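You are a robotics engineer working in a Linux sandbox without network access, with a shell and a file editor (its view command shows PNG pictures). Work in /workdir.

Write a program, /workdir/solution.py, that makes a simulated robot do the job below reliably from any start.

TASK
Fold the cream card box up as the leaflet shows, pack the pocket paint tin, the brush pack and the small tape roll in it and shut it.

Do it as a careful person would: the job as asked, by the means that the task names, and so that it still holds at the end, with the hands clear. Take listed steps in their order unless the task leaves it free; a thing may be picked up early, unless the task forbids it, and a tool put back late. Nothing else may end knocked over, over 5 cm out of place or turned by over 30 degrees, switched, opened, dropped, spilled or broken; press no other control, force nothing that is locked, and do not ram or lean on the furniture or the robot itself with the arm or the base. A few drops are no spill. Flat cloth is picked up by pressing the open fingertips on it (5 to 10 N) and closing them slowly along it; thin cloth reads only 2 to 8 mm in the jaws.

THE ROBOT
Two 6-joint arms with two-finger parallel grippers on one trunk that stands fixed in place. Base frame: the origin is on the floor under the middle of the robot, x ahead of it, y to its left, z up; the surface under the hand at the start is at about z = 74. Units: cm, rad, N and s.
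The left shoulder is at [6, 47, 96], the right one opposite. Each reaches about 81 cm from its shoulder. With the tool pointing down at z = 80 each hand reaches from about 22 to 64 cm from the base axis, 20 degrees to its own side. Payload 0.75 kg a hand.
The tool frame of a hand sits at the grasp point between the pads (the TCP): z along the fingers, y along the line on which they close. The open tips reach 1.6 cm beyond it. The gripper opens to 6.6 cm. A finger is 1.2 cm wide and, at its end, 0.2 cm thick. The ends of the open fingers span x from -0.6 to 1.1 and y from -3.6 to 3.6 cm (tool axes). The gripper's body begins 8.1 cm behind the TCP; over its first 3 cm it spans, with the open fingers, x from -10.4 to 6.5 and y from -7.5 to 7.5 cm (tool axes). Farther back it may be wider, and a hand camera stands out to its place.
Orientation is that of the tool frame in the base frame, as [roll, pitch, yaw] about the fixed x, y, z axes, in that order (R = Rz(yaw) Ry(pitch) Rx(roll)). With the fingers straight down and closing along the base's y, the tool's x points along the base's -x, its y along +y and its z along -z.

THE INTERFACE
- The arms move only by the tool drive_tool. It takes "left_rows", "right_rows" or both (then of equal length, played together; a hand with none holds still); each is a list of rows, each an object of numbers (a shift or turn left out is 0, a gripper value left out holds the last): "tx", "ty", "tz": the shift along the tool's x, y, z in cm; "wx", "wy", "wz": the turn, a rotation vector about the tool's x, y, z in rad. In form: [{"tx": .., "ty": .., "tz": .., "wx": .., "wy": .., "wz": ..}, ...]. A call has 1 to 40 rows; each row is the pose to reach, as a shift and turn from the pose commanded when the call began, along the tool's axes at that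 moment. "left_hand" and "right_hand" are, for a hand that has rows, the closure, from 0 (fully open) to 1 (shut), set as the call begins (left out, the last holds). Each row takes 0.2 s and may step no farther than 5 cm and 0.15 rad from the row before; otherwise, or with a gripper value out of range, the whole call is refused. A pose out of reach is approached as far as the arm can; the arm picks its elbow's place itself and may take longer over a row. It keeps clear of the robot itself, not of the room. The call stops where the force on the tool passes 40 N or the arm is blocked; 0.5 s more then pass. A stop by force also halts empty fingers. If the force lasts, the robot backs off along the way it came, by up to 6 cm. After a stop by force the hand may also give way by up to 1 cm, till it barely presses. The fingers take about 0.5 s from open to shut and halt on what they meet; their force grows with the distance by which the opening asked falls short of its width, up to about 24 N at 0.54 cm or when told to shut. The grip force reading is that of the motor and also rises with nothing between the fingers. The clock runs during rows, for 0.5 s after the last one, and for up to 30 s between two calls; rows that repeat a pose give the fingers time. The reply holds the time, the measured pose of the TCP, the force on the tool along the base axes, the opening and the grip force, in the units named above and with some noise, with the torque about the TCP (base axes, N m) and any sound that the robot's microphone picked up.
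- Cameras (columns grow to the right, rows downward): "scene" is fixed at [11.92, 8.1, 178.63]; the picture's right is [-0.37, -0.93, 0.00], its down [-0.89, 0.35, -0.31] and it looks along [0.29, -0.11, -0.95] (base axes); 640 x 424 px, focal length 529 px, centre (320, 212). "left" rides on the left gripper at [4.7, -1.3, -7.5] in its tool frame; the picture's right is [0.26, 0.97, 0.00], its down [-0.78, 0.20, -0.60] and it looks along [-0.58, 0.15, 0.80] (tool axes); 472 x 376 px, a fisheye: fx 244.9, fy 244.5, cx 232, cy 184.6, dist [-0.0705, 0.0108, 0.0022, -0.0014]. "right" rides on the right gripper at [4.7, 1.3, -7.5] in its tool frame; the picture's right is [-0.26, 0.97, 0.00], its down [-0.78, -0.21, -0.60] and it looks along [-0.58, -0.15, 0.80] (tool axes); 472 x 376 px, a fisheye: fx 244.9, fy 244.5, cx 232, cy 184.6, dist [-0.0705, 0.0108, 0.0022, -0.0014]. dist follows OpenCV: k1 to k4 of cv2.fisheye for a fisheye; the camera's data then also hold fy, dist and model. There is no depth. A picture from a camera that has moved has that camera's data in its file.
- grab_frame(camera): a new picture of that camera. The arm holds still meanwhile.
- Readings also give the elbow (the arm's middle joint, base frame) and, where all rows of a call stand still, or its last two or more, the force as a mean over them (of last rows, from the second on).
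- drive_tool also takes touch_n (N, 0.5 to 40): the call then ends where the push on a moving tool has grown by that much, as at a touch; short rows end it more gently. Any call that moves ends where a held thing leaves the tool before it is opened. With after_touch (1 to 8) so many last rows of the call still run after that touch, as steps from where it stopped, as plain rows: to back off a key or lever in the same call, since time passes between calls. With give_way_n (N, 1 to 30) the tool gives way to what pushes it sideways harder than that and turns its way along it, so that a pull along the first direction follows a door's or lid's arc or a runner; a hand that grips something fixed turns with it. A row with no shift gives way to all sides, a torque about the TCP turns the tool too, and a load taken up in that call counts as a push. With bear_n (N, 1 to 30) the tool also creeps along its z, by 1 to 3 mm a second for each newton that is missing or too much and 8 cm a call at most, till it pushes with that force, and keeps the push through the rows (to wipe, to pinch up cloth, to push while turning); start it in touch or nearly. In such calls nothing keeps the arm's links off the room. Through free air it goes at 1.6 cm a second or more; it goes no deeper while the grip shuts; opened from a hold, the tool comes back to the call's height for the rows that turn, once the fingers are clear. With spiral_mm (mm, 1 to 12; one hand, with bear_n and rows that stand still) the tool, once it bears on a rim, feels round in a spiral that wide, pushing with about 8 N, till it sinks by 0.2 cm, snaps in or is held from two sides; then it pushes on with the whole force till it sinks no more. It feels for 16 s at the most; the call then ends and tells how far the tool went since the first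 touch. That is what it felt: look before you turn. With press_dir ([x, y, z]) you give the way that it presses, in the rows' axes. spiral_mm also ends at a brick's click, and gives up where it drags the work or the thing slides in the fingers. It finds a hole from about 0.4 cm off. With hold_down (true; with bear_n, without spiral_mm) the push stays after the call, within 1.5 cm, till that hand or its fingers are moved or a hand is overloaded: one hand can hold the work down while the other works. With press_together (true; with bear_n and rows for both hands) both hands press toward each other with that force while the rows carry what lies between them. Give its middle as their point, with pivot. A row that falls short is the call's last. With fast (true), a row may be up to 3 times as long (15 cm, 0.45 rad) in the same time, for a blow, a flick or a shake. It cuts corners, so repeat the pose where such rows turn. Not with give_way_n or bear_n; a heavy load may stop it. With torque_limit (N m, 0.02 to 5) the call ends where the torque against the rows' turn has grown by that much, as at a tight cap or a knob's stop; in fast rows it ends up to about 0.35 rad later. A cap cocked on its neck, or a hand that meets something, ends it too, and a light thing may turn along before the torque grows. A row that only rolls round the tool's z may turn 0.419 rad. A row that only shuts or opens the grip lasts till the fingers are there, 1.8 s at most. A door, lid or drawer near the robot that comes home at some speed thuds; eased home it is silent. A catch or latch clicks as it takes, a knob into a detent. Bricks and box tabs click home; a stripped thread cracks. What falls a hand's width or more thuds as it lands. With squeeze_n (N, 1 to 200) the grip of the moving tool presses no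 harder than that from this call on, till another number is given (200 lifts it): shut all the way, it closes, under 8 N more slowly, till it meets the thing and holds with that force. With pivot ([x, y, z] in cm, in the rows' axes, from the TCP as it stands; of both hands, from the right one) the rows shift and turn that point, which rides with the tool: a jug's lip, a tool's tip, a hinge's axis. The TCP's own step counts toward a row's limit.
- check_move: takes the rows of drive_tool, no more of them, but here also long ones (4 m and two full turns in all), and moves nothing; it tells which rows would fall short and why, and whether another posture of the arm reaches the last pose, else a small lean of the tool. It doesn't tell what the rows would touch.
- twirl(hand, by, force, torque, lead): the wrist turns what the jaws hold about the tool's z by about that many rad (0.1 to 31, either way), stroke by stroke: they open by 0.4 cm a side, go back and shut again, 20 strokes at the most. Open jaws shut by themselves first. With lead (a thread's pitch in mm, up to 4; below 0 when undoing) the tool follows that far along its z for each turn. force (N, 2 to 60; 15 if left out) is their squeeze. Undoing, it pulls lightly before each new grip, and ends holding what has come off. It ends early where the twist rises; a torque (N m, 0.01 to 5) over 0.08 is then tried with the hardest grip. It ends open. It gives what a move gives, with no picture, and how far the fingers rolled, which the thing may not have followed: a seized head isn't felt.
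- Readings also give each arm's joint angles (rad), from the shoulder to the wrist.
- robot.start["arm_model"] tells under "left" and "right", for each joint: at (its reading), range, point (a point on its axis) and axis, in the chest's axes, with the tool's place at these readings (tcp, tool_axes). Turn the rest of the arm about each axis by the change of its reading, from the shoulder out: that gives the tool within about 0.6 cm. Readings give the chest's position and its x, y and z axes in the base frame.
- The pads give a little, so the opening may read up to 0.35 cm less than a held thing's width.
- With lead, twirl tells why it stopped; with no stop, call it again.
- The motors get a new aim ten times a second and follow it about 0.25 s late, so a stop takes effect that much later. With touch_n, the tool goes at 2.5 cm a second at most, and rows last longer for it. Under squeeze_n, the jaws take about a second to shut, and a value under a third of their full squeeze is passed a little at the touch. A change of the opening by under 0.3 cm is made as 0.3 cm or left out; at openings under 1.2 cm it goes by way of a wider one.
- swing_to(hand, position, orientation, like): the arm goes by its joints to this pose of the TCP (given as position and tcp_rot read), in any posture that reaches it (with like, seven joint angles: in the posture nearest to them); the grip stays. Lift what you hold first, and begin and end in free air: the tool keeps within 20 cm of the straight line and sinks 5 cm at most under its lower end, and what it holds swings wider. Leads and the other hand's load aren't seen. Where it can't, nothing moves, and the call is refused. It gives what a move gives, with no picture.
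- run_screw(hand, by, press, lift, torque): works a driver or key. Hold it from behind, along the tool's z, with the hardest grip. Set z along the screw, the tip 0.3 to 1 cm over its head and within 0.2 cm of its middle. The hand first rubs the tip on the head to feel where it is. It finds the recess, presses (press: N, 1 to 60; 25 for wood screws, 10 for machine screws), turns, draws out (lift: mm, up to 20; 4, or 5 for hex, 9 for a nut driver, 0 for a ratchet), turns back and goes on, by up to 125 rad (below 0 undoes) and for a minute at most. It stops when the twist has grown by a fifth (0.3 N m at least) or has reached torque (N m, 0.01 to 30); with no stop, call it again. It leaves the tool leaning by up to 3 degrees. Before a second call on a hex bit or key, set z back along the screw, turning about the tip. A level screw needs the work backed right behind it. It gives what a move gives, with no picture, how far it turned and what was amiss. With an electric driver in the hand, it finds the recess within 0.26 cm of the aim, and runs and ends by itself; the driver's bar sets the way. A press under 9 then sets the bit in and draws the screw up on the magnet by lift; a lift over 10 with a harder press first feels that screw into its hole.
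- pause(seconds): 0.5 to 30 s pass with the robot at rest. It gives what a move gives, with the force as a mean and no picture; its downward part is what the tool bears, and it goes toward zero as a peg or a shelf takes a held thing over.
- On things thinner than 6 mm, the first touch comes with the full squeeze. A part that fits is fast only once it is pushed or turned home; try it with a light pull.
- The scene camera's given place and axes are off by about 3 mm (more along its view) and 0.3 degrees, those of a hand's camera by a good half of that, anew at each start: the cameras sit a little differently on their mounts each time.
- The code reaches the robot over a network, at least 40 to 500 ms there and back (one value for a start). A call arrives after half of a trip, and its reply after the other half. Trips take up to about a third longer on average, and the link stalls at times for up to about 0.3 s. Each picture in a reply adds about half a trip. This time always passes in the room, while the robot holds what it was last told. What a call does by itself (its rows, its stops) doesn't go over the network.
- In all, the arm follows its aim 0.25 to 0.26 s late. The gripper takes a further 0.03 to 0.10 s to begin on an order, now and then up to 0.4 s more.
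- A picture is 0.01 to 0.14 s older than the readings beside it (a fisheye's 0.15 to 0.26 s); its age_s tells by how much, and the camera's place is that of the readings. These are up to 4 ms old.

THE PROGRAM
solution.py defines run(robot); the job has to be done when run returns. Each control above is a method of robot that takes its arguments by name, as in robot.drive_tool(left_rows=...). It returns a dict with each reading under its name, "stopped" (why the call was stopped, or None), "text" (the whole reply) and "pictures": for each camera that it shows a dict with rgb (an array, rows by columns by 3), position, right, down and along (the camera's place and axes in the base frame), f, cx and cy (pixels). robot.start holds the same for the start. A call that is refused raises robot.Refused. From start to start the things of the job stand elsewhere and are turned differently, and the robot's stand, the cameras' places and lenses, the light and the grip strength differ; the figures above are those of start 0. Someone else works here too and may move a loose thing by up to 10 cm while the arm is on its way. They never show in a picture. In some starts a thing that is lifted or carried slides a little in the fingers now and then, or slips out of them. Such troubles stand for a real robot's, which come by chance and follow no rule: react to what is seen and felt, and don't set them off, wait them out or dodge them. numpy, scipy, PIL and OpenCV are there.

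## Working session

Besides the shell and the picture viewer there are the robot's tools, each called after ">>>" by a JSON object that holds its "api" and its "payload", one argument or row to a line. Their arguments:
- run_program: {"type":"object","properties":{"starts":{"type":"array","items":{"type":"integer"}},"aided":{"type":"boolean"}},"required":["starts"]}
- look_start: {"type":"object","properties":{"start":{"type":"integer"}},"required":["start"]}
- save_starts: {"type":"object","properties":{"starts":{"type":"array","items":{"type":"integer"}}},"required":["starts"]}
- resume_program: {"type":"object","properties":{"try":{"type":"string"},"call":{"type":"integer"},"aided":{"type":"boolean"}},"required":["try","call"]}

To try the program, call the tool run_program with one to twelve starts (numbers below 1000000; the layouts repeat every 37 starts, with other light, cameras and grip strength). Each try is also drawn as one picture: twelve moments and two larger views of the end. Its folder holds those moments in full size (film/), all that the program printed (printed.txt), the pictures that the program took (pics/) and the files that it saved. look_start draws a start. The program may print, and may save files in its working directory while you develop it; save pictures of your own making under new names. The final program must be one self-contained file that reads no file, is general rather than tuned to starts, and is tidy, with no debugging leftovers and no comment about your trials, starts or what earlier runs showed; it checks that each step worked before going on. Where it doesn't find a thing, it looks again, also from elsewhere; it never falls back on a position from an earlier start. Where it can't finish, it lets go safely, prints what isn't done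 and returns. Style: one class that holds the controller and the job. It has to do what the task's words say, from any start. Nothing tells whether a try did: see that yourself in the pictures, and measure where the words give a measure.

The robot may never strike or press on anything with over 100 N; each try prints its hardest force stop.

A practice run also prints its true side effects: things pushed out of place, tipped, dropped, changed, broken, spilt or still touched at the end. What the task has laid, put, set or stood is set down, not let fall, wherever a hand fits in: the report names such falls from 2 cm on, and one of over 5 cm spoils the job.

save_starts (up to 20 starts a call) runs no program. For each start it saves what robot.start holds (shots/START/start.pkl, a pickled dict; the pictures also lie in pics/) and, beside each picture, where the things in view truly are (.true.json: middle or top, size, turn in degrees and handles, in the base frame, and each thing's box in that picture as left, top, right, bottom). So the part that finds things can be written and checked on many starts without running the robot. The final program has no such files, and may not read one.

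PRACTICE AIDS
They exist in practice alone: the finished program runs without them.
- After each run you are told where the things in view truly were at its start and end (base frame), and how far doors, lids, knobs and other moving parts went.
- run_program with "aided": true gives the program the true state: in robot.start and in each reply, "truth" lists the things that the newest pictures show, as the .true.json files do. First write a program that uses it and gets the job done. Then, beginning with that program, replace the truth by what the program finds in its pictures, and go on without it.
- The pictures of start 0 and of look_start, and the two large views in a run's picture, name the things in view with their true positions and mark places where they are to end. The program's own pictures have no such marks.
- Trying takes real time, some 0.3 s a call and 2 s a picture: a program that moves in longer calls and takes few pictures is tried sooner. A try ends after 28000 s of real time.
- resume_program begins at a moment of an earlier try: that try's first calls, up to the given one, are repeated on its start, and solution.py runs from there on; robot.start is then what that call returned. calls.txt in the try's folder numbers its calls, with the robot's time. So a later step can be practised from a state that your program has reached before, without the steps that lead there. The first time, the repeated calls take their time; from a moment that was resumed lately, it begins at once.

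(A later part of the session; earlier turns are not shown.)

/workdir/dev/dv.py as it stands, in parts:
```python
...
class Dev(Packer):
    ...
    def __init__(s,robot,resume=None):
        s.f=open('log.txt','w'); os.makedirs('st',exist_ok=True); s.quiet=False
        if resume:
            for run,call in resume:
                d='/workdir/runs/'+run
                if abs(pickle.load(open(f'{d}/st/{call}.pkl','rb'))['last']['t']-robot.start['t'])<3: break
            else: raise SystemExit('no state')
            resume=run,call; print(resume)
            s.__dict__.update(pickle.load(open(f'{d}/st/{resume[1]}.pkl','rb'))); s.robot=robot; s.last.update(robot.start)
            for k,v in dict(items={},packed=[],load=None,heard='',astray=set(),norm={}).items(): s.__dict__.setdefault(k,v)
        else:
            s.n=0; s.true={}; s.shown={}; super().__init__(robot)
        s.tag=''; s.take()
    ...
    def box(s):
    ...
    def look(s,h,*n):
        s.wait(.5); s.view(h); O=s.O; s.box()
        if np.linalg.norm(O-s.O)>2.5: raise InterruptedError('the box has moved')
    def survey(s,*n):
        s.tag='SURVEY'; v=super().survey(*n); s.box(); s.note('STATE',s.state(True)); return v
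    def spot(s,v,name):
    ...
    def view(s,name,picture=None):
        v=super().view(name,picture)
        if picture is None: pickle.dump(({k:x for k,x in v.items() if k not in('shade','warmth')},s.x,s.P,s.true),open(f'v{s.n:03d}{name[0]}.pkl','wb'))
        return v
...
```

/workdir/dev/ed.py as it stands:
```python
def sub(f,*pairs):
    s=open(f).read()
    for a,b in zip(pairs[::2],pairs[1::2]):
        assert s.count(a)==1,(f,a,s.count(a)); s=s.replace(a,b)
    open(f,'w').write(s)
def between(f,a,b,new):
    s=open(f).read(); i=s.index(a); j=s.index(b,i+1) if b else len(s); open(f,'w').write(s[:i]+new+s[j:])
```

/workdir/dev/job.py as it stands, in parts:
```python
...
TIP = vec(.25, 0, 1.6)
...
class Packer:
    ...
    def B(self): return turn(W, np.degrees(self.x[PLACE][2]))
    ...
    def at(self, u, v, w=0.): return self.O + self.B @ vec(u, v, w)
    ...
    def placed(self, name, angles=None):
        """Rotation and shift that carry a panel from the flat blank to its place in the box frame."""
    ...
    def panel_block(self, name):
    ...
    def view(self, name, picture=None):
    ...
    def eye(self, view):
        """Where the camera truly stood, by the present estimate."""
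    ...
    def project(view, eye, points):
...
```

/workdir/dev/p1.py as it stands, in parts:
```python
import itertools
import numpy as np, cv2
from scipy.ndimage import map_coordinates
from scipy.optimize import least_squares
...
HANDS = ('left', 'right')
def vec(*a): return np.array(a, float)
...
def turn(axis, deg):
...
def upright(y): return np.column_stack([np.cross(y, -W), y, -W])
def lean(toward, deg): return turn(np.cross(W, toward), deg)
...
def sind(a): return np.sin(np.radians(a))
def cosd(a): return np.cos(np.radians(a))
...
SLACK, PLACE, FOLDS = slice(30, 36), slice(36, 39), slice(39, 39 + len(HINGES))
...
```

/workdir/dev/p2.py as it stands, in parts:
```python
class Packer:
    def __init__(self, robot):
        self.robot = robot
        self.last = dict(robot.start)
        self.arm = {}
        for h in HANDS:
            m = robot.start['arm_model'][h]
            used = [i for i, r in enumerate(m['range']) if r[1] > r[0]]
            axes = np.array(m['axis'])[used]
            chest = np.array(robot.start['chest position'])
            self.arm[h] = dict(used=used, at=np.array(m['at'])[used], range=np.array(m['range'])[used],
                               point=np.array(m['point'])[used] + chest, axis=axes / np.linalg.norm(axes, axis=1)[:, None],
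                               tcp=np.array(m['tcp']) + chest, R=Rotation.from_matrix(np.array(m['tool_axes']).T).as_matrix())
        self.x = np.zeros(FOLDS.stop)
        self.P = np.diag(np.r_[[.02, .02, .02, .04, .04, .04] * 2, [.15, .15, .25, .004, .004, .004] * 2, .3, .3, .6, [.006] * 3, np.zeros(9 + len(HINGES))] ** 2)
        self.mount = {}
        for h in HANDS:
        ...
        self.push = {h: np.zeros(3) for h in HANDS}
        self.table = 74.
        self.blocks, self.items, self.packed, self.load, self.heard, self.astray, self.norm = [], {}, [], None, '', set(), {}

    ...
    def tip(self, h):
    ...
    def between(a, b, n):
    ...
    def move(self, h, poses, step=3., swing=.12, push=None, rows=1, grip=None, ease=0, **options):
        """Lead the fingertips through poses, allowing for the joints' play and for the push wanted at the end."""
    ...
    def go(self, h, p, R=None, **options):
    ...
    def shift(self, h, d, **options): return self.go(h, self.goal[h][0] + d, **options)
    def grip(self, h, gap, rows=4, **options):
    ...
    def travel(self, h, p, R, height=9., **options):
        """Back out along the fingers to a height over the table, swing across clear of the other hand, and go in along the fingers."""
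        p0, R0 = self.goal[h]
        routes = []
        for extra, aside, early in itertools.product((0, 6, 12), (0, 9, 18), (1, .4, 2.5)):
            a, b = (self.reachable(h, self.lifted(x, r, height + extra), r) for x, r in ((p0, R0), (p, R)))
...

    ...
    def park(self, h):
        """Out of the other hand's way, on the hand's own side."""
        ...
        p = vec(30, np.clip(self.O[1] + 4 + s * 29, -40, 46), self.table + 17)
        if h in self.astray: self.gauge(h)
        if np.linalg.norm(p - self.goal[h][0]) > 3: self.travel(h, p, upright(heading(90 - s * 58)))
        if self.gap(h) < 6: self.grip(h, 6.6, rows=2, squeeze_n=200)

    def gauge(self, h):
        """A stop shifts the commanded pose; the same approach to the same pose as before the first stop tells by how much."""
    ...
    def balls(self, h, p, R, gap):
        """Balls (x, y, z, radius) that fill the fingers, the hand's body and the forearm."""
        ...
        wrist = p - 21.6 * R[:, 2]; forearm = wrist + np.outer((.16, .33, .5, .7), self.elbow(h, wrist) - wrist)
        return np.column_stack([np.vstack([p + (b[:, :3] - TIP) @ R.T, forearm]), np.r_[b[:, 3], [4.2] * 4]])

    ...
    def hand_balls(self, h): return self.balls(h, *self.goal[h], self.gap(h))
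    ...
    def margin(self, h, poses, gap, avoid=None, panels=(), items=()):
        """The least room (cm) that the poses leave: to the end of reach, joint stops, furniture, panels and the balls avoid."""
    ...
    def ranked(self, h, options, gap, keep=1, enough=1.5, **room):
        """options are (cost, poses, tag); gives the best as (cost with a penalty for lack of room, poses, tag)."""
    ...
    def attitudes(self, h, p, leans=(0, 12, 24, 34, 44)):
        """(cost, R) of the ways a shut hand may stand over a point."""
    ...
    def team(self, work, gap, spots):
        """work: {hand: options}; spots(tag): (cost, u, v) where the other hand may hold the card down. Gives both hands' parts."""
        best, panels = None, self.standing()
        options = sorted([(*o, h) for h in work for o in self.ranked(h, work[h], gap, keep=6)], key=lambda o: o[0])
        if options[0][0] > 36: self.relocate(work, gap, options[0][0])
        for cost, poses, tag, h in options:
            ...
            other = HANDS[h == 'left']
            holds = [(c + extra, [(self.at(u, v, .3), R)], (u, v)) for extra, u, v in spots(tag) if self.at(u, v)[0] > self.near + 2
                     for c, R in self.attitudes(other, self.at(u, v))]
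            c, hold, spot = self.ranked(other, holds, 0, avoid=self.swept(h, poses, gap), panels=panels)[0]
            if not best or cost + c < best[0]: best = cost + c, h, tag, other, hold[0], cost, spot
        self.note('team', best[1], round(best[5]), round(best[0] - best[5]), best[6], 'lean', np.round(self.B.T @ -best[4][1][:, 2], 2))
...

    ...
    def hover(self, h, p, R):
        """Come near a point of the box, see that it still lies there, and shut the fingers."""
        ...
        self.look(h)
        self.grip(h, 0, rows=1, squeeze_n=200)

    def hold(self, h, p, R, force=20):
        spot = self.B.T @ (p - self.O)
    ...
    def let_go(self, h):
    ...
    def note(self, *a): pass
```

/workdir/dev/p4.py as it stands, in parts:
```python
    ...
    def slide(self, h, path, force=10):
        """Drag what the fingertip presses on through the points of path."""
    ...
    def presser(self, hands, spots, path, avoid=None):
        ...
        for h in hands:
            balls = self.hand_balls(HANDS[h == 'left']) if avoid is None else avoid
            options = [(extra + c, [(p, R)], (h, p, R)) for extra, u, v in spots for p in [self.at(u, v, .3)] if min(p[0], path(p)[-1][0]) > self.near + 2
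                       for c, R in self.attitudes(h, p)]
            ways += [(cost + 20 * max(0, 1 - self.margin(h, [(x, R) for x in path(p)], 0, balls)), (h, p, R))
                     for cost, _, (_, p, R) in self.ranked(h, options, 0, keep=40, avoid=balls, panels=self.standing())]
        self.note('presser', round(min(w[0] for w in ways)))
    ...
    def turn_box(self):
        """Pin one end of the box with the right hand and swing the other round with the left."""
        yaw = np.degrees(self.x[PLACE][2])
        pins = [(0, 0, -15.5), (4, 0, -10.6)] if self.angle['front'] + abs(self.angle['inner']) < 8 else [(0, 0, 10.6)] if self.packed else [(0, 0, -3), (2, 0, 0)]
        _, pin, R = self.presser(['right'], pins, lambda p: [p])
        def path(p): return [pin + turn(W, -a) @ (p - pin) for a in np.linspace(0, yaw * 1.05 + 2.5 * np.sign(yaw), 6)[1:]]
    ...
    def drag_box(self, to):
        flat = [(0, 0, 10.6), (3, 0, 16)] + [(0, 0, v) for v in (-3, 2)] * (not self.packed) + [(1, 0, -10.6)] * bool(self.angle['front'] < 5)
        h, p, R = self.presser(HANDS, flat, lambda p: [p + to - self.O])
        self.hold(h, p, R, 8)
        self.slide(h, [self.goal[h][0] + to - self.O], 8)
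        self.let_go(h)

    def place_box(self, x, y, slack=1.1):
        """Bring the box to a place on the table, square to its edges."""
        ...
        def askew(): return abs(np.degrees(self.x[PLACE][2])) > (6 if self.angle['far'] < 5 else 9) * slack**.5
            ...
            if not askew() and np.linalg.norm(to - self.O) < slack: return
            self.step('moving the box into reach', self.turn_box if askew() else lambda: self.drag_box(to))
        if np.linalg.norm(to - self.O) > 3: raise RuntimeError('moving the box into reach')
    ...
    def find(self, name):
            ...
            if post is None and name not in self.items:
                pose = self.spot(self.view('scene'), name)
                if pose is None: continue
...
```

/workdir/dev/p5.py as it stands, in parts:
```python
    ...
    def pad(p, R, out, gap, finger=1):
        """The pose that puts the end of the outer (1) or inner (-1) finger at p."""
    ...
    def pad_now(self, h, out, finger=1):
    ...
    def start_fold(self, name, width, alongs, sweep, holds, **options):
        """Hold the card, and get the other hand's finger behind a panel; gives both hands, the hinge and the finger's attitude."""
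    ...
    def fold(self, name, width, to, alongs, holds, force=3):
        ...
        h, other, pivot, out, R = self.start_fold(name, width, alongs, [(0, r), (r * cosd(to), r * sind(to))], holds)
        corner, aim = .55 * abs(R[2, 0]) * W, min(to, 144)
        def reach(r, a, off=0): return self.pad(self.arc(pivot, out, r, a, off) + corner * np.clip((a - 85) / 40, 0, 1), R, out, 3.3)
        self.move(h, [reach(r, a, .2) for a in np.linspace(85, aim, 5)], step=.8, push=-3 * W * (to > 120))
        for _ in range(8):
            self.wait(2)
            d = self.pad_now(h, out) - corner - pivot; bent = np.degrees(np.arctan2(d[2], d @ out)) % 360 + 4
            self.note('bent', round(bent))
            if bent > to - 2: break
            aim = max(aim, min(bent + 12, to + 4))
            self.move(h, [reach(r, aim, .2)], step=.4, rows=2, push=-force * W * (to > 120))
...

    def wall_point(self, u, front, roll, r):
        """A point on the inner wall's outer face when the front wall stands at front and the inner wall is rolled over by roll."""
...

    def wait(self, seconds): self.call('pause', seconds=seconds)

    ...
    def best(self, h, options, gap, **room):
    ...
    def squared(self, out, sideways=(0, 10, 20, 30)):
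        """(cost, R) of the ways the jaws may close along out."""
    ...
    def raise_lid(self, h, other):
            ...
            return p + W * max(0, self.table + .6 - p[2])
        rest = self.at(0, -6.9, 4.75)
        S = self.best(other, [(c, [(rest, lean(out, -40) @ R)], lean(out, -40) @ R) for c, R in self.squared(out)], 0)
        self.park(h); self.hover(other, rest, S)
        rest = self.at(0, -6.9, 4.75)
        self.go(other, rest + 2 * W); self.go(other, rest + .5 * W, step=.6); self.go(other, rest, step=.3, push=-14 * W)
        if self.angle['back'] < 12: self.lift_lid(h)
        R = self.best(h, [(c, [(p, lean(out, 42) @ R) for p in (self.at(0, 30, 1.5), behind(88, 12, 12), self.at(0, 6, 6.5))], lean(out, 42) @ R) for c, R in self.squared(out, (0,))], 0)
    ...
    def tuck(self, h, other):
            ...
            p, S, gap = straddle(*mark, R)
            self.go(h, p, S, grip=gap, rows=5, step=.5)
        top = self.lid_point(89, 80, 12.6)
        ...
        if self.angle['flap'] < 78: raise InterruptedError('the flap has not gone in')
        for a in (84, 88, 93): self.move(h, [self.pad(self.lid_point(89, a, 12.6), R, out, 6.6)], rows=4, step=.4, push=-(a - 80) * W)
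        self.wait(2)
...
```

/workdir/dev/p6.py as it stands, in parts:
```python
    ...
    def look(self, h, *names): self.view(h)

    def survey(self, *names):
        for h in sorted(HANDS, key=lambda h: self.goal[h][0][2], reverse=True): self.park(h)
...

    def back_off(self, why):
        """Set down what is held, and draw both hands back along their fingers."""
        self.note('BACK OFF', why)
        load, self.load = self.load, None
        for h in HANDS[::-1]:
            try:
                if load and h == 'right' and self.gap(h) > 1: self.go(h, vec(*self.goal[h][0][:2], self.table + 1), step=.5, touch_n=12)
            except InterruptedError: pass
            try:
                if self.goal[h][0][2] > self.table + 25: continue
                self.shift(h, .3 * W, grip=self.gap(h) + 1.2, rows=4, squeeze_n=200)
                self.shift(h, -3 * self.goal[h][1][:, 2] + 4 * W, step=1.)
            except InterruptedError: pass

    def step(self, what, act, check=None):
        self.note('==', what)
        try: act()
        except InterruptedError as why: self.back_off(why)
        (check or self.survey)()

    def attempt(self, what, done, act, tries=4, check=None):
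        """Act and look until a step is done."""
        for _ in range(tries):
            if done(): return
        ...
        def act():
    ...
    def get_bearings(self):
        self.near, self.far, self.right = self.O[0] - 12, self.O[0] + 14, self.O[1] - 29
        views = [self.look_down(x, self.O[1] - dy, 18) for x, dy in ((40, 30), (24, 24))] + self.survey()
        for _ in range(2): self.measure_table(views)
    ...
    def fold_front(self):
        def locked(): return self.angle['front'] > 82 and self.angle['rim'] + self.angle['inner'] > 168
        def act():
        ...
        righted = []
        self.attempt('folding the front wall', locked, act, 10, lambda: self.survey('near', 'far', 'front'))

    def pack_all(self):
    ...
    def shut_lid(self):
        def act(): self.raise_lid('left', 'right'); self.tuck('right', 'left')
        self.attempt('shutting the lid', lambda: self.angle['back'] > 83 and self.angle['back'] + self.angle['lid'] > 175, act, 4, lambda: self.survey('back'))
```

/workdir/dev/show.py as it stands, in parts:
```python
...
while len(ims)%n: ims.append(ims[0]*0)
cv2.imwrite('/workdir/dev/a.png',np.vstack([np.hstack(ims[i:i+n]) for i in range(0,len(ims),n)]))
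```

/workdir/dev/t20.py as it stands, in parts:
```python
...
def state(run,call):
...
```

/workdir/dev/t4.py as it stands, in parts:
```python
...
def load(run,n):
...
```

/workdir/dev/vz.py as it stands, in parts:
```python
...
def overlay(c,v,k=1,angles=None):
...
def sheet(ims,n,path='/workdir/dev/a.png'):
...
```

```bash
cd /workdir/dev; cat > /tmp/e.py <<'EOF'
import sys; sys.path.insert(0,'/workdir/dev')
from ed import *
sub('p5.py',
"corner, aim = .55 * abs(R[2, 0]) * W, min(to, 144)","corner, aim, bent = .55 * abs(R[2, 0]) * W, min(to, 144), 0",
"""        for _ in range(8):
            self.wait(2)
            d = self.pad_now(h, out) - corner - pivot; bent =""","""        for _ in range(10):
            self.wait(2)
            d = self.pad_now(h, out) - corner - pivot; before, bent = bent,""",
"aim = max(aim, min(bent + 12, to + 4))","aim = min(max(aim + 7 * (bent < before + 3), min(bent + 12, to + 4)), bent + 30)")
between('p5.py',"    def wall_point(","    def wait(",'''    def wall_point(self, u, front, rim, roll, r, off=0.):
        """A point on the inner wall's outer face, when it is rolled over by roll, of which the rim's crease takes its part."""
        M, t = self.placed('inner', dict(self.angle, front=front, rim=rim, inner=roll - rim))
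        return self.at(*(M @ vec(u, -13.76 - r, -.1 - off) + t))

    def raise_front(self):
        """Stand the front wall up and break the crease of the inner wall."""
        sweep = [(0, 1.5), (-4, 5.5), (-8.5, 6)]
        h, other, _, out, R = self.start_fold('inner', 4.64, (-2, 0, 2), sweep, self.base_spots, hands=('right',), aside=0)
        u = (self.B.T @ (self.goal[h][0] - self.O))[0]
        def lead(*marks, **options): self.move(h, [self.pad(self.wall_point(u, front, 12, roll, r), R, out, 3.3) for front, roll, r in marks], **options)
        lead((15, 62, 3.2), (30, 60, 3), (45, 60, 2.8), (60, 60, 2.6), (75, 65, 2.6), (90, 70, 2.6), (90, 90, 2.6), (90, 108, 2.8), step=.8)
        self.wait(4)
        lead((88, 70, 3), (60, 60, 3), (40, 55, 3), step=1.5)
        self.shift(h, 3 * W + out * 2)
        self.park(h); self.let_go(other)

    @staticmethod
    def base_spots(_): return [(c, 0, v) for c, v in ((0, 3.5), (1, 1.5), (2, 5.5), (2, -.5))]

    def comb(self, h, u, R):
        """Roll the inner wall down with one open finger while the other keeps the front wall upright. The finger slides away from the creases, so that both bend."""
        out, angle = -self.B[:, 1], self.angle
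        first = angle['rim'] + angle['inner']
        def stroke(front, roll, tilt, off=0.):
            roll = max(roll, first); r = np.interp(roll, (70, 135), (1.7, 3.4))
            p = self.wall_point(u, front, max(angle['rim'], np.interp(roll, (45, 75, 110, 135, 168), (0, 22, 60, 78, 72))), roll, r, off)
            gap = 4.4 if front < 90 else np.clip((self.at(u, -8.45) - p) @ out / cosd(tilt), 1.5, 4.4)
            return self.pad(p, lean(out, tilt) @ R, out, gap, -1), gap, (out * (12 * -sind(front + roll) + 8 * cosd(front + roll)) + W * (12 * cosd(front + roll) + 8 * sind(front + roll))) / r
        self.move(h, [stroke(angle['front'], 0, 10, off)[0] for off in (2.5, 1)], grip=4.4, step=1.5)
        self.move(h, [stroke(*mark, 10)[0] for mark in ((angle['front'], 0), (angle['front'] + 15, 53), (80, 64), (88, 74))], step=.8)
        for roll, tilt in ((85, 10), (97, 10), (110, 10), (122, 10), (134, 8), (145, 6), (156, 3), (168, 0)):
            pose, gap, push = stroke(90, roll, tilt)
            if roll > first: self.move(h, [pose], grip=gap, rows=5, step=.5, push=push)

    def roll_in(self, h='right', other='left'):
        """Comb the inner wall down, pinch the double wall, and press its ridge till the tabs click."""
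        out = -self.B[:, 1]
        def pinch(u, R): return self.at(u, -7.75, 1.3), R
        work = {h: [(c * .5 + abs(u), [(self.at(u, -15, 7), lean(out, 10) @ R, 4.4), (self.at(u, -6.5, 5), lean(out, 10) @ R, 4.4), (*pinch(u, R), 1.5)], (u, R))
                    for u in (0, -1.5) for c, R in self.squared(out, (0, 8, 16, 24))]}
        _, (u, R), _, hold = self.team(work, 4.4, self.base_spots)
        presses = [(abs(way) * .05 + abs(deg - 38) * .3 + abs(abs(w) - 6), [(self.at(w, -7.85, 5.3), S), (self.at(w, -7.85, 5.3) - 5 * S[:, 2], S)], (w, S))
                   for w in (-7, -6, -5, 5, 6, 7) for deg in (28, 35, 42) for way in range(-60, 91, 15) for flip in (1, -1)
                   for S in [lean(turn(W, way) @ -out, deg) @ upright(self.B[:, 0] * flip)]]
        w, S = self.best(other, presses, 0, avoid=self.balls(h, *pinch(u, R), 1.5), panels=['near', 'far']); self.note('ridge', u, w, np.round(self.B.T @ S[:, 2], 2), np.round(self.B.T @ R[:, 2], 2))
        self.park(h); self.hold(other, *hold)
        self.travel(h, *self.pad(self.at(u, -16, 10), lean(out, 10) @ R, out, 4.4, -1), grip=6.6, squeeze_n=200)
        self.look(h, 'front', 'inner')
        self.heard = ''
        self.comb(h, u, R)
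        self.go(h, *pinch(u, R), step=.4)
        self.grip(h, 0, rows=6, squeeze_n=12); self.grip(h, 0, squeeze_n=3)
        self.note('pinch', self.gap(h))
        if not .5 < self.gap(h) < 1.25: raise InterruptedError('the double wall is not in the fingers')
        self.let_go(other)
        ridge = self.at(w, (self.B.T @ (self.pad_now(h, out) - self.O))[1] + .38, 5.3)
        self.travel(other, ridge + 3 * W, S, grip=0); self.go(other, ridge + 1.1 * W, step=.6)
        ridge += out * ((ridge - self.tip(other)[0]) @ out) * .7
        def slipped(): return self.tip(other)[0][2] < ridge[2] - .9
        for force, squeeze in ((8, 0), (16, 0), (21, 0), (21, 8), (24, 2), (27, 12), (27, 2)):
            if squeeze: self.grip(h, 0, rows=6, squeeze_n=squeeze)
            self.go(other, ridge, push=-force * W, rows=5); self.wait(1)
            if 'click' in self.heard or slipped(): break
        if 'click' in self.heard and not slipped():
            self.grip(h, 1.3, rows=6)
            self.go(other, ridge - .15 * W, push=-20 * W, rows=5); self.wait(2)
        self.go(other, ridge + 3 * W - 2 * out, step=.6)
        self.grip(h, 6.6, rows=6, squeeze_n=200)
        self.shift(h, 7 * W)

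    def press_rim(self, h, force):
        """Lay the back of the shut fingers on the front wall's rim."""
        out = self.B[:, 1]
        def rest(): return self.at(0, -6.9, 4.75)
        S = self.best(h, [(c, [(rest(), lean(out, -40) @ R)], lean(out, -40) @ R) for c, R in self.squared(out)], 0)
        self.hover(h, rest(), S)
        self.go(h, rest() + 2 * W); self.go(h, rest() + .5 * W, step=.6); self.go(h, rest(), step=.3, push=-force * W); self.wait(2)

''')
sub('p5.py',"""        rest = self.at(0, -6.9, 4.75)
        S = self.best(other, [(c, [(rest, lean(out, -40) @ R)], lean(out, -40) @ R) for c, R in self.squared(out)], 0)
        self.park(h); self.hover(other, rest, S)
        rest = self.at(0, -6.9, 4.75)
        self.go(other, rest + 2 * W); self.go(other, rest + .5 * W, step=.6); self.go(other, rest, step=.3, push=-14 * W)
""","""        self.park(h); self.press_rim(other, 14)
""",
"self.go(h, p, S, grip=gap, rows=5, step=.5)","self.go(h, p, S, grip=gap, rows=5, step=.5, push=3 * out if mark[1] > 75 else None)",
"push=-(a - 80) * W)","push=-(a - 82) * W)")
sub('p2.py',"[4.2] * 4","[6.3] * 4",
"self.grip(h, 0, rows=1, squeeze_n=200)\n\n    def hold","self.grip(h, 0, rows=1, squeeze_n=200)\n\n    def hold",
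"options = sorted([(*o, h) for h in work for o in self.ranked(h, work[h], gap, keep=6)], key=lambda o: o[0])",
"options = sorted([(*o, h) for h in work for o in self.ranked(h, work[h], gap, keep=6)], key=lambda o: o[0])\n        def whim(): return self.dice.random() * 7 * self.mishaps",
"holds = [(c + extra, [(self.at(u, v, .3), R)]","holds = [(c + extra + whim(), [(self.at(u, v, .3), R)]",
"            if not best or cost + c < best[0]:","            c += whim()\n            if not best or cost + c < best[0]:",
"        self.table = 74.\n","        self.table, self.dice, self.mishaps, self.firm = 74., np.random.default_rng(0), 0, False\n")
sub('p4.py',"    def place_box(",'''    def lead_box(self, to):
        """Take the finished tray by its double wall, which also sets it square."""
        h = 'right'
        def ends(R):
            p, back = self.at(0, -7.8, 3.1), self.B.T
            return [(p, R), (to + back @ (p - self.O), back @ R)]
        R = self.best(h, [(c, ends(R), R) for c, R in self.squared(self.B[:, 1])], 4)
        self.travel(h, ends(R)[0][0] - 7 * R[:, 2], R, grip=4, squeeze_n=200)
        self.look(h)
        start, end = ends(R)
        self.move(h, [start], step=1.5, ease=2)
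        self.grip(h, 0, rows=8, squeeze_n=16)
        if not .5 < self.gap(h) < 1.4: raise InterruptedError('the double wall is not in the fingers')
        self.move(h, [end], step=.8, swing=.02, ease=2, push=-1.5 * W)
        self.grip(h, 4, squeeze_n=200)
        self.shift(h, -6 * end[1][:, 2], step=1.5)
        self.x[PLACE] = *to[:2], 0

    def place_box(''',
"self.step('moving the box into reach', self.turn_box if askew() else lambda: self.drag_box(to))",
"self.step('moving the box into reach', lambda: self.lead_box(to) if self.firm else self.turn_box() if askew() else self.drag_box(to))",
"""        pins = [(0, 0, -15.5), (4, 0, -10.6)] if self.angle['front'] + abs(self.angle['inner']) < 8 else [(0, 0, 10.6)] if self.packed else [(0, 0, -3), (2, 0, 0)]
""","""        pins = [(0, 0, -15.5), (4, 0, -10.6)] if self.angle['front'] + abs(self.angle['inner']) < 8 else [(0, 0, -3), (2, 0, 0)]
""",
"flat = [(0, 0, 10.6), (3, 0, 16)] + [(0, 0, v) for v in (-3, 2)] * (not self.packed) +","flat = [(0, 0, 10.6), (3, 0, 16), (0, 0, -3), (0, 0, 2)] +",
"        self.slide(h, [self.goal[h][0] + to - self.O], 8)\n","        self.slide(h, [self.goal[h][0] + to - self.O], 8)\n        self.x[PLACE][:2] = to[:2]\n")
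between('p6.py',"    def back_off(","    def attempt(",'''    def back_off(self, why):
        """Set down what is held, open the jaws and draw both hands back, the one that holds the card down last."""
        self.note('BACK OFF', why)
        load, self.load = self.load, None
        self.mishaps += 1
        with suppress(InterruptedError):
            if load and self.gap('right') > 1: self.go('right', vec(*self.goal['right'][0][:2], self.table + 1), step=.5, touch_n=12)
        for h in sorted(HANDS, key=self.gap, reverse=True):
            if self.goal[h][0][2] > self.table + 16: continue
            with suppress(InterruptedError): self.shift(h, .3 * W, grip=6.6 * (self.gap(h) > .15), rows=6, squeeze_n=200)
            with suppress(InterruptedError): self.shift(h, -3 * self.goal[h][1][:, 2] + 4 * W, step=1.)

    def step(self, what, act, check=None):
        self.note('==', what)
        try:
            act(); self.mishaps = 0
        except InterruptedError as why: self.back_off(why)
        for _ in range(3):
            try: return (check or self.survey)()
            except InterruptedError as why: self.back_off(why)
        raise RuntimeError(what)

''')
sub('p6.py',"def locked():","def rolled():","""        self.attempt('folding the front wall', locked, act, 10, lambda: self.survey('near', 'far', 'front'))
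""","""        self.attempt('folding the front wall', rolled, act, 10, lambda: self.survey('near', 'far', 'front'))
        self.attempt('pressing the tabs home', lambda: 'click' in self.heard, lambda: self.press_rim('right', 20), 3)
        self.firm = True
""")
sub('p1.py',"import itertools\n","import itertools\nfrom contextlib import suppress\n")
sub('dv.py',"norm={})","norm={},dice=np.random.default_rng(0),mishaps=0,firm=False)")
EOF
python3 /tmp/e.py && ./mk; ls ../runs/049*/v*.pkl | wc -l; ls ../runs/049_start18/v*s.pkl | wc -l; du -sh ../runs; df -h /workdir | tail -1
```

```text
1091
43
4.7G	../runs
/dev/vda        252G  6.3G   75G   8% /
```

```bash
cd /workdir/dev; cat > vs.py <<'EOF'
"""saved views with truth"""
from t20 import *
from vz import *
import glob
def loadv(path):
    run,f=path.split('/')[-2:]; n=int(f[1:-5]); v,x,P,true=pickle.load(open(path,'rb'))
    c=state(run,n); c.x,c.P,c.true=x.copy(),P.copy(),true; c.note=lambda *a:None
    for k,d in dict(mishaps=0,firm=False).items(): c.__dict__.setdefault(k,d)
    robot=v['robot']; v=Packer.view(c,v['name'],v); v['robot']=robot
    c.box(); return c,v
def paths(run,cam): return sorted(glob.glob(f'/workdir/runs/{run}/v*{cam}.pkl'),key=lambda p:int(os.path.basename(p)[1:-5]))
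def crop(c,v,k=3,marks=True,size=(170,130)):
    im=overlay(c,v,k) if marks else cv2.resize(np.ascontiguousarray(v['rgb'][:,:,::-1]),None,fx=k,fy=k,interpolation=cv2.INTER_CUBIC)
    if v['name']!='scene': return im if marks else im[::-1,::-1].copy()
    p=c.project(v,c.eye(v),c.at(0,5,2))*k
    return cv2.getRectSubPix(im,(size[0]*k,size[1]*k),tuple(map(float,p)))
if __name__=='__main__':
    ims=[]
    for a in sys.argv[2:]:
        run,n=a.split('/'); c,v=loadv(min(paths('049_start'+run,n[-1]),key=lambda p:abs(int(os.path.basename(p)[1:-5])-int(n[:-1]))))
        ims.append(crop(c,v,2 if n[-1]=='s' else 1,sys.argv[1]=='m',(260,200)))
    sheet(ims,3)
EOF
python3 vs.py n 18/350s 18/510s 18/1230s 10/270s 10/540s 10/1130s 3/290s 7/545s 12/485s
```

```text
(no output)
```

View /workdir/dev/a.png

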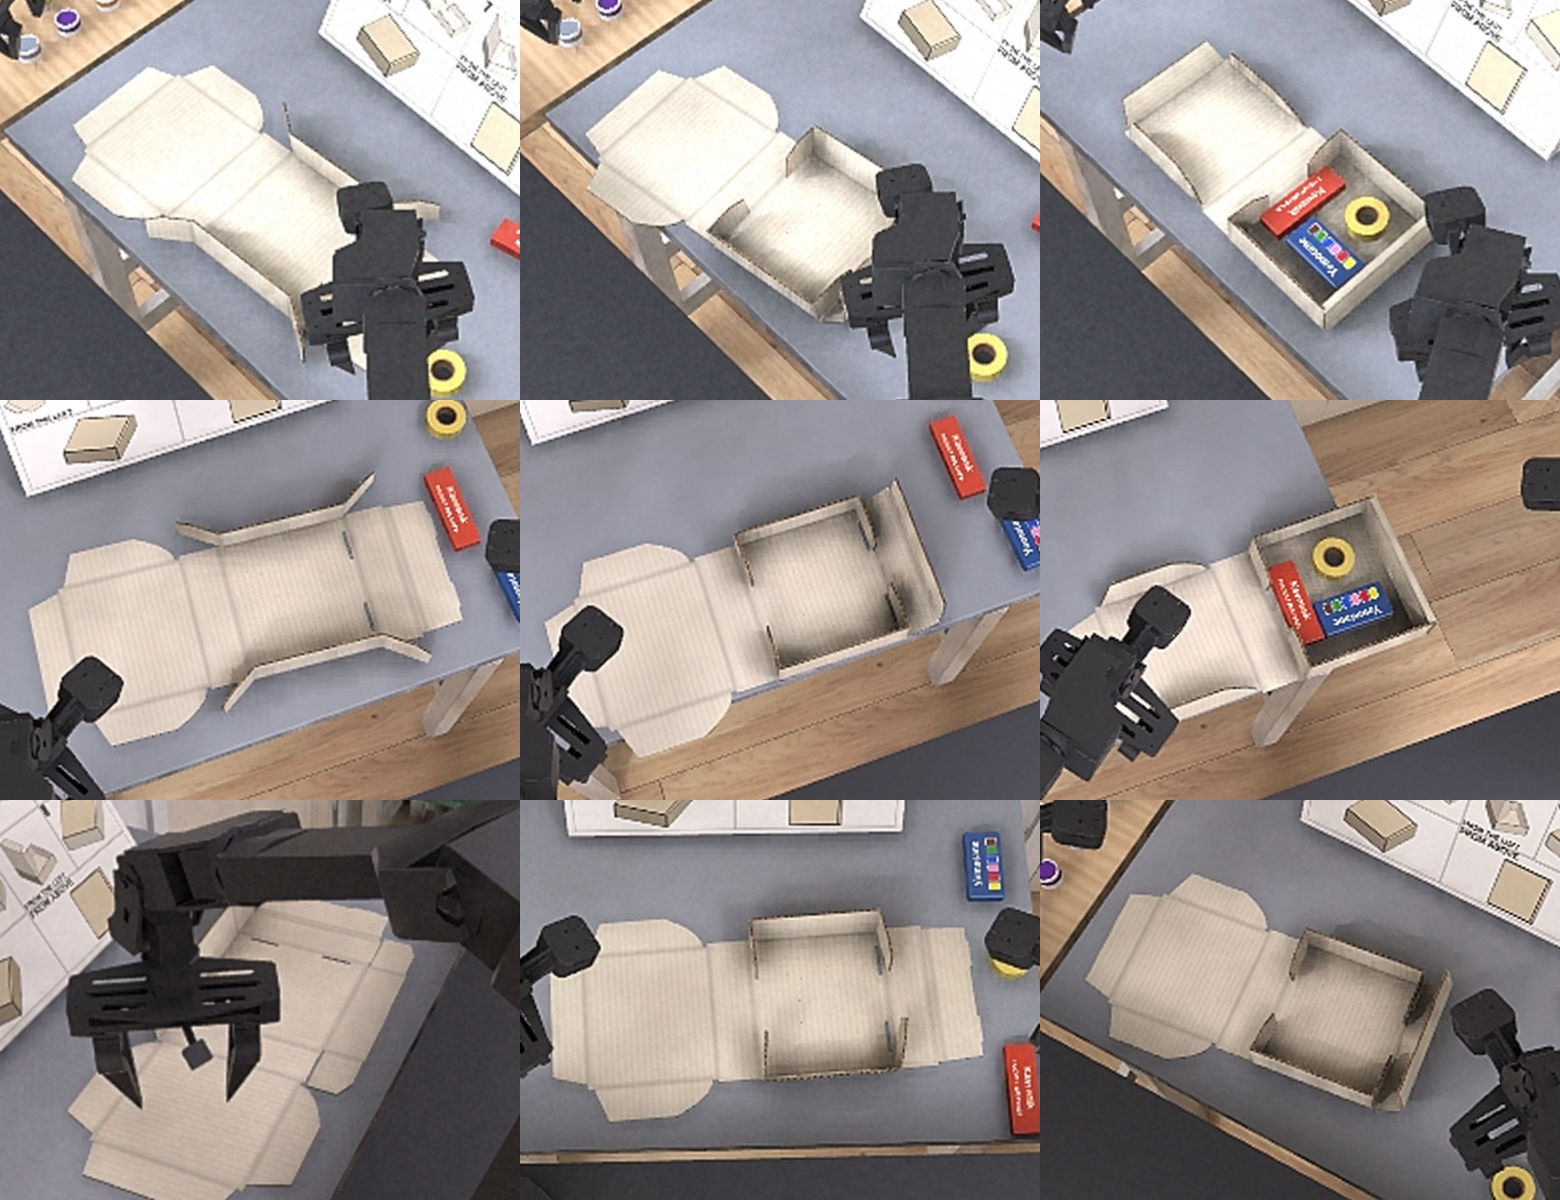

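```bash
cd /workdir/dev; cat > /tmp/e.py <<'EOF'
import sys; sys.path.insert(0,'/workdir/dev')
from ed import *
between('p6.py',"    def survey(","    def back_off(",'''    def overview(self):
        for h in sorted(HANDS, key=lambda h: self.goal[h][0][2], reverse=True): self.park(h)
        self.wait(.5)
        return self.view('scene')

    def vantage(self, names, hands=HANDS):
        """A picture from over the named panels."""
        target = np.mean([self.panel_block(n)[0] for n in names or ['base']], 0) * vec(1, 1, 0) + (self.table + 2) * W
        def options(h):
            return [(c + 8 * abs(R[:, 0] @ self.B[:, 1]), [(target + R @ (TIP - self.mount[h][0] - vec(-5.6, 0, 32)), R)], h) for c, R in self.attitudes(h, target, (0, 12, 24))]
        _, poses, h = min((self.ranked(h, options(h), 6.6)[0] for h in hands), key=lambda o: o[0])
        self.park(HANDS[h == 'left'])
        if h in self.astray: self.gauge(h)
        self.travel(h, *poses[0], grip=6.6, squeeze_n=200); self.wait(.5)
        self.watcher = h
        return self.view(h)

    def survey(self, *names): self.vantage(names)

''')
sub('p6.py',"for x, dy in ((40, 30), (24, 24))] + self.survey()","for x, dy in ((40, 30), (24, 24))] + [self.overview(), *map(self.view, HANDS)]",
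"lambda: self.survey('near', 'far', 'front'))","lambda: self.survey('near', 'far', 'front', 'inner'))",
"lambda: self.survey('back'))","lambda: self.survey('back', 'lid'))")
sub('p2.py',"        p0, R0 = self.goal[h]\n        routes = []\n","        watcher, self.watcher = self.watcher, None\n        if watcher not in (h, None): self.park(watcher)\n        p0, R0 = self.goal[h]\n        routes = []\n",
"self.mishaps, self.firm = 74., np.random.default_rng(0), 0, False","self.mishaps, self.firm, self.watcher = 74., np.random.default_rng(0), 0, False, None",
"        if h in self.astray: self.gauge(h)\n        if np.linalg.norm(p - self","        if h == self.watcher: self.watcher = None\n        if h in self.astray: self.gauge(h)\n        if np.linalg.norm(p - self")
sub('p4.py',"balls = self.hand_balls(HANDS[h == 'left']) if avoid is None else avoid\n            options","options",
"self.margin(h, [(x, R) for x in path(p)], 0, balls)","self.margin(h, [(x, R) for x in path(p)], 0, avoid)","keep=40, avoid=balls,","keep=40, avoid=avoid,",
"        self.hold(h, p, R, 8)\n","        self.park(HANDS[h == 'left']); self.hold(h, p, R, 8)\n",
"pose = self.spot(self.view('scene'), name)","pose = self.spot(self.overview(), name)")
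sub('dv.py',"firm=False)","firm=False,watcher=None)","s.tag='SURVEY'; v=super().survey(*n);","s.tag='SURVEY'; s.names=n; v=super().survey(*n);",
"s.wait(.5); s.view(h); O=s.O","s.names=('look',)+n; s.wait(.5); s.view(h); O=s.O",
"if picture is None: pickle.dump(({k:x for k,x in v.items() if k not in('shade','warmth')}","if picture is None: pickle.dump(({k:x for k,x in v.items() if k not in('shade','warmth','red')}|{'names':s.__dict__.pop('names',None)}")
EOF
python3 /tmp/e.py && ./mk; cat > t25.py <<'EOF'
from vs import *
import vs
class Stop(Exception): pass
for run,call,names in (('049_start10',210,('far',)),('049_start10',273,('near',)),('049_start10',420,('far front ear',)),('049_start10',501,('near','far','front','inner')),('049_start18',1026,('near wing',)),('049_start18',1119,('far wing',)),('049_start18',1197,('flap',)),('049_start18',1297,('back','lid')),('049_start18',113,()),('049_start3',122,())):
    c=state(run,call); c.box(); c.watcher=None; c.mishaps=0; c.astray=set()
    c.park=lambda h:None
    def tr(h,p,R,**k): print(run,names,h,c.B.T@(p-c.O),c.B.T@R[:,2],c.B.T@R[:,0]); raise Stop
    c.travel=tr
    try: c.vantage(names)
    except Stop: pass
EOF
python3 t25.py
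```

```text
049_start10 ('far',) left [ 3.65  4.21 24.08] [ 0.16 -0.13 -0.98] [-0.98 -0.1  -0.15]
049_start10 ('near',) left [-9.67  1.31 24.94] [ 0.  0. -1.] [-1.    0.02  0.  ]
049_start10 ('far front ear',) left [ 1.61 -3.43 24.08] [ 0.15 -0.14 -0.98] [-0.99 -0.03 -0.15]
049_start10 ('near', 'far', 'front', 'inner') left [-4.1  -0.27 24.08] [ 0.13 -0.16 -0.98] [-0.99  0.07 -0.15]
049_start18 ('near wing',) left [-9.09 22.18 24.92] [ 0.  0. -1.] [-1.    0.05  0.  ]
049_start18 ('far wing',) left [ 4.25 25.59 24.06] [ 0.14 -0.15 -0.98] [-0.99  0.02 -0.15]
049_start18 ('flap',) left [-1.07 30.57 24.92] [ 0.  0. -1.] [-1.    0.04  0.  ]
049_start18 ('back', 'lid') right [-0.95  2.99 24.76] [ 0.  0. -1.] [-0.98 -0.19  0.  ]
049_start18 () left [-4.14  4.94 24.06] [ 0.14 -0.16 -0.98] [-0.99  0.06 -0.15]
049_start3 () left [-1.34  1.02 24.93] [ 0.  0. -1.] [-0.98 -0.21  0.  ]
```

```bash
cd /workdir; cat solution.py; wc -l dev/p?*; ls dev; ls runs | tail -10
```

```text
import sys; sys.path.insert(0,'/workdir/dev')
from dv import *
def run(robot):
    c=Dev(robot); c.digits=0
    c.go_on(ALL)
   89 dev/p1.py
  308 dev/p2.py
  313 dev/p3.py
  234 dev/p4.py
  324 dev/p5.py
  117 dev/p6.py
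 1385 total
__pycache__
a.png
cam.py
ctl.py
dv.py
e1.py
e2.py
e3.py
ed.py
fake.py
ident.py
ident2.py
ident3.py
job.py
job_v1.py
job_v2.py
kin.py
lg
lib.py
lq
ls_
m0.png
m1.png
m2.png
mk
mont.py
p1.py
p2.py
p3.py
p4.py
p5.py
p6.py
show.py
t1.py
t10.py
t11.py
t12.py
t13.py
t14.py
t15.py
t16.py
t17.py
t18.py
t19.py
t2.py
t20.py
t21.py
t22.py
t23.py
t24.py
t25.py
t3.py
t4.py
t5.py
t6.py
t7.py
t8.py
t9.py
tab.py
vs.py
vz.py
z.py
047_start13
048_start13
049_start1
049_start10
049_start12
049_start16
049_start18
049_start3
049_start5
049_start7
```

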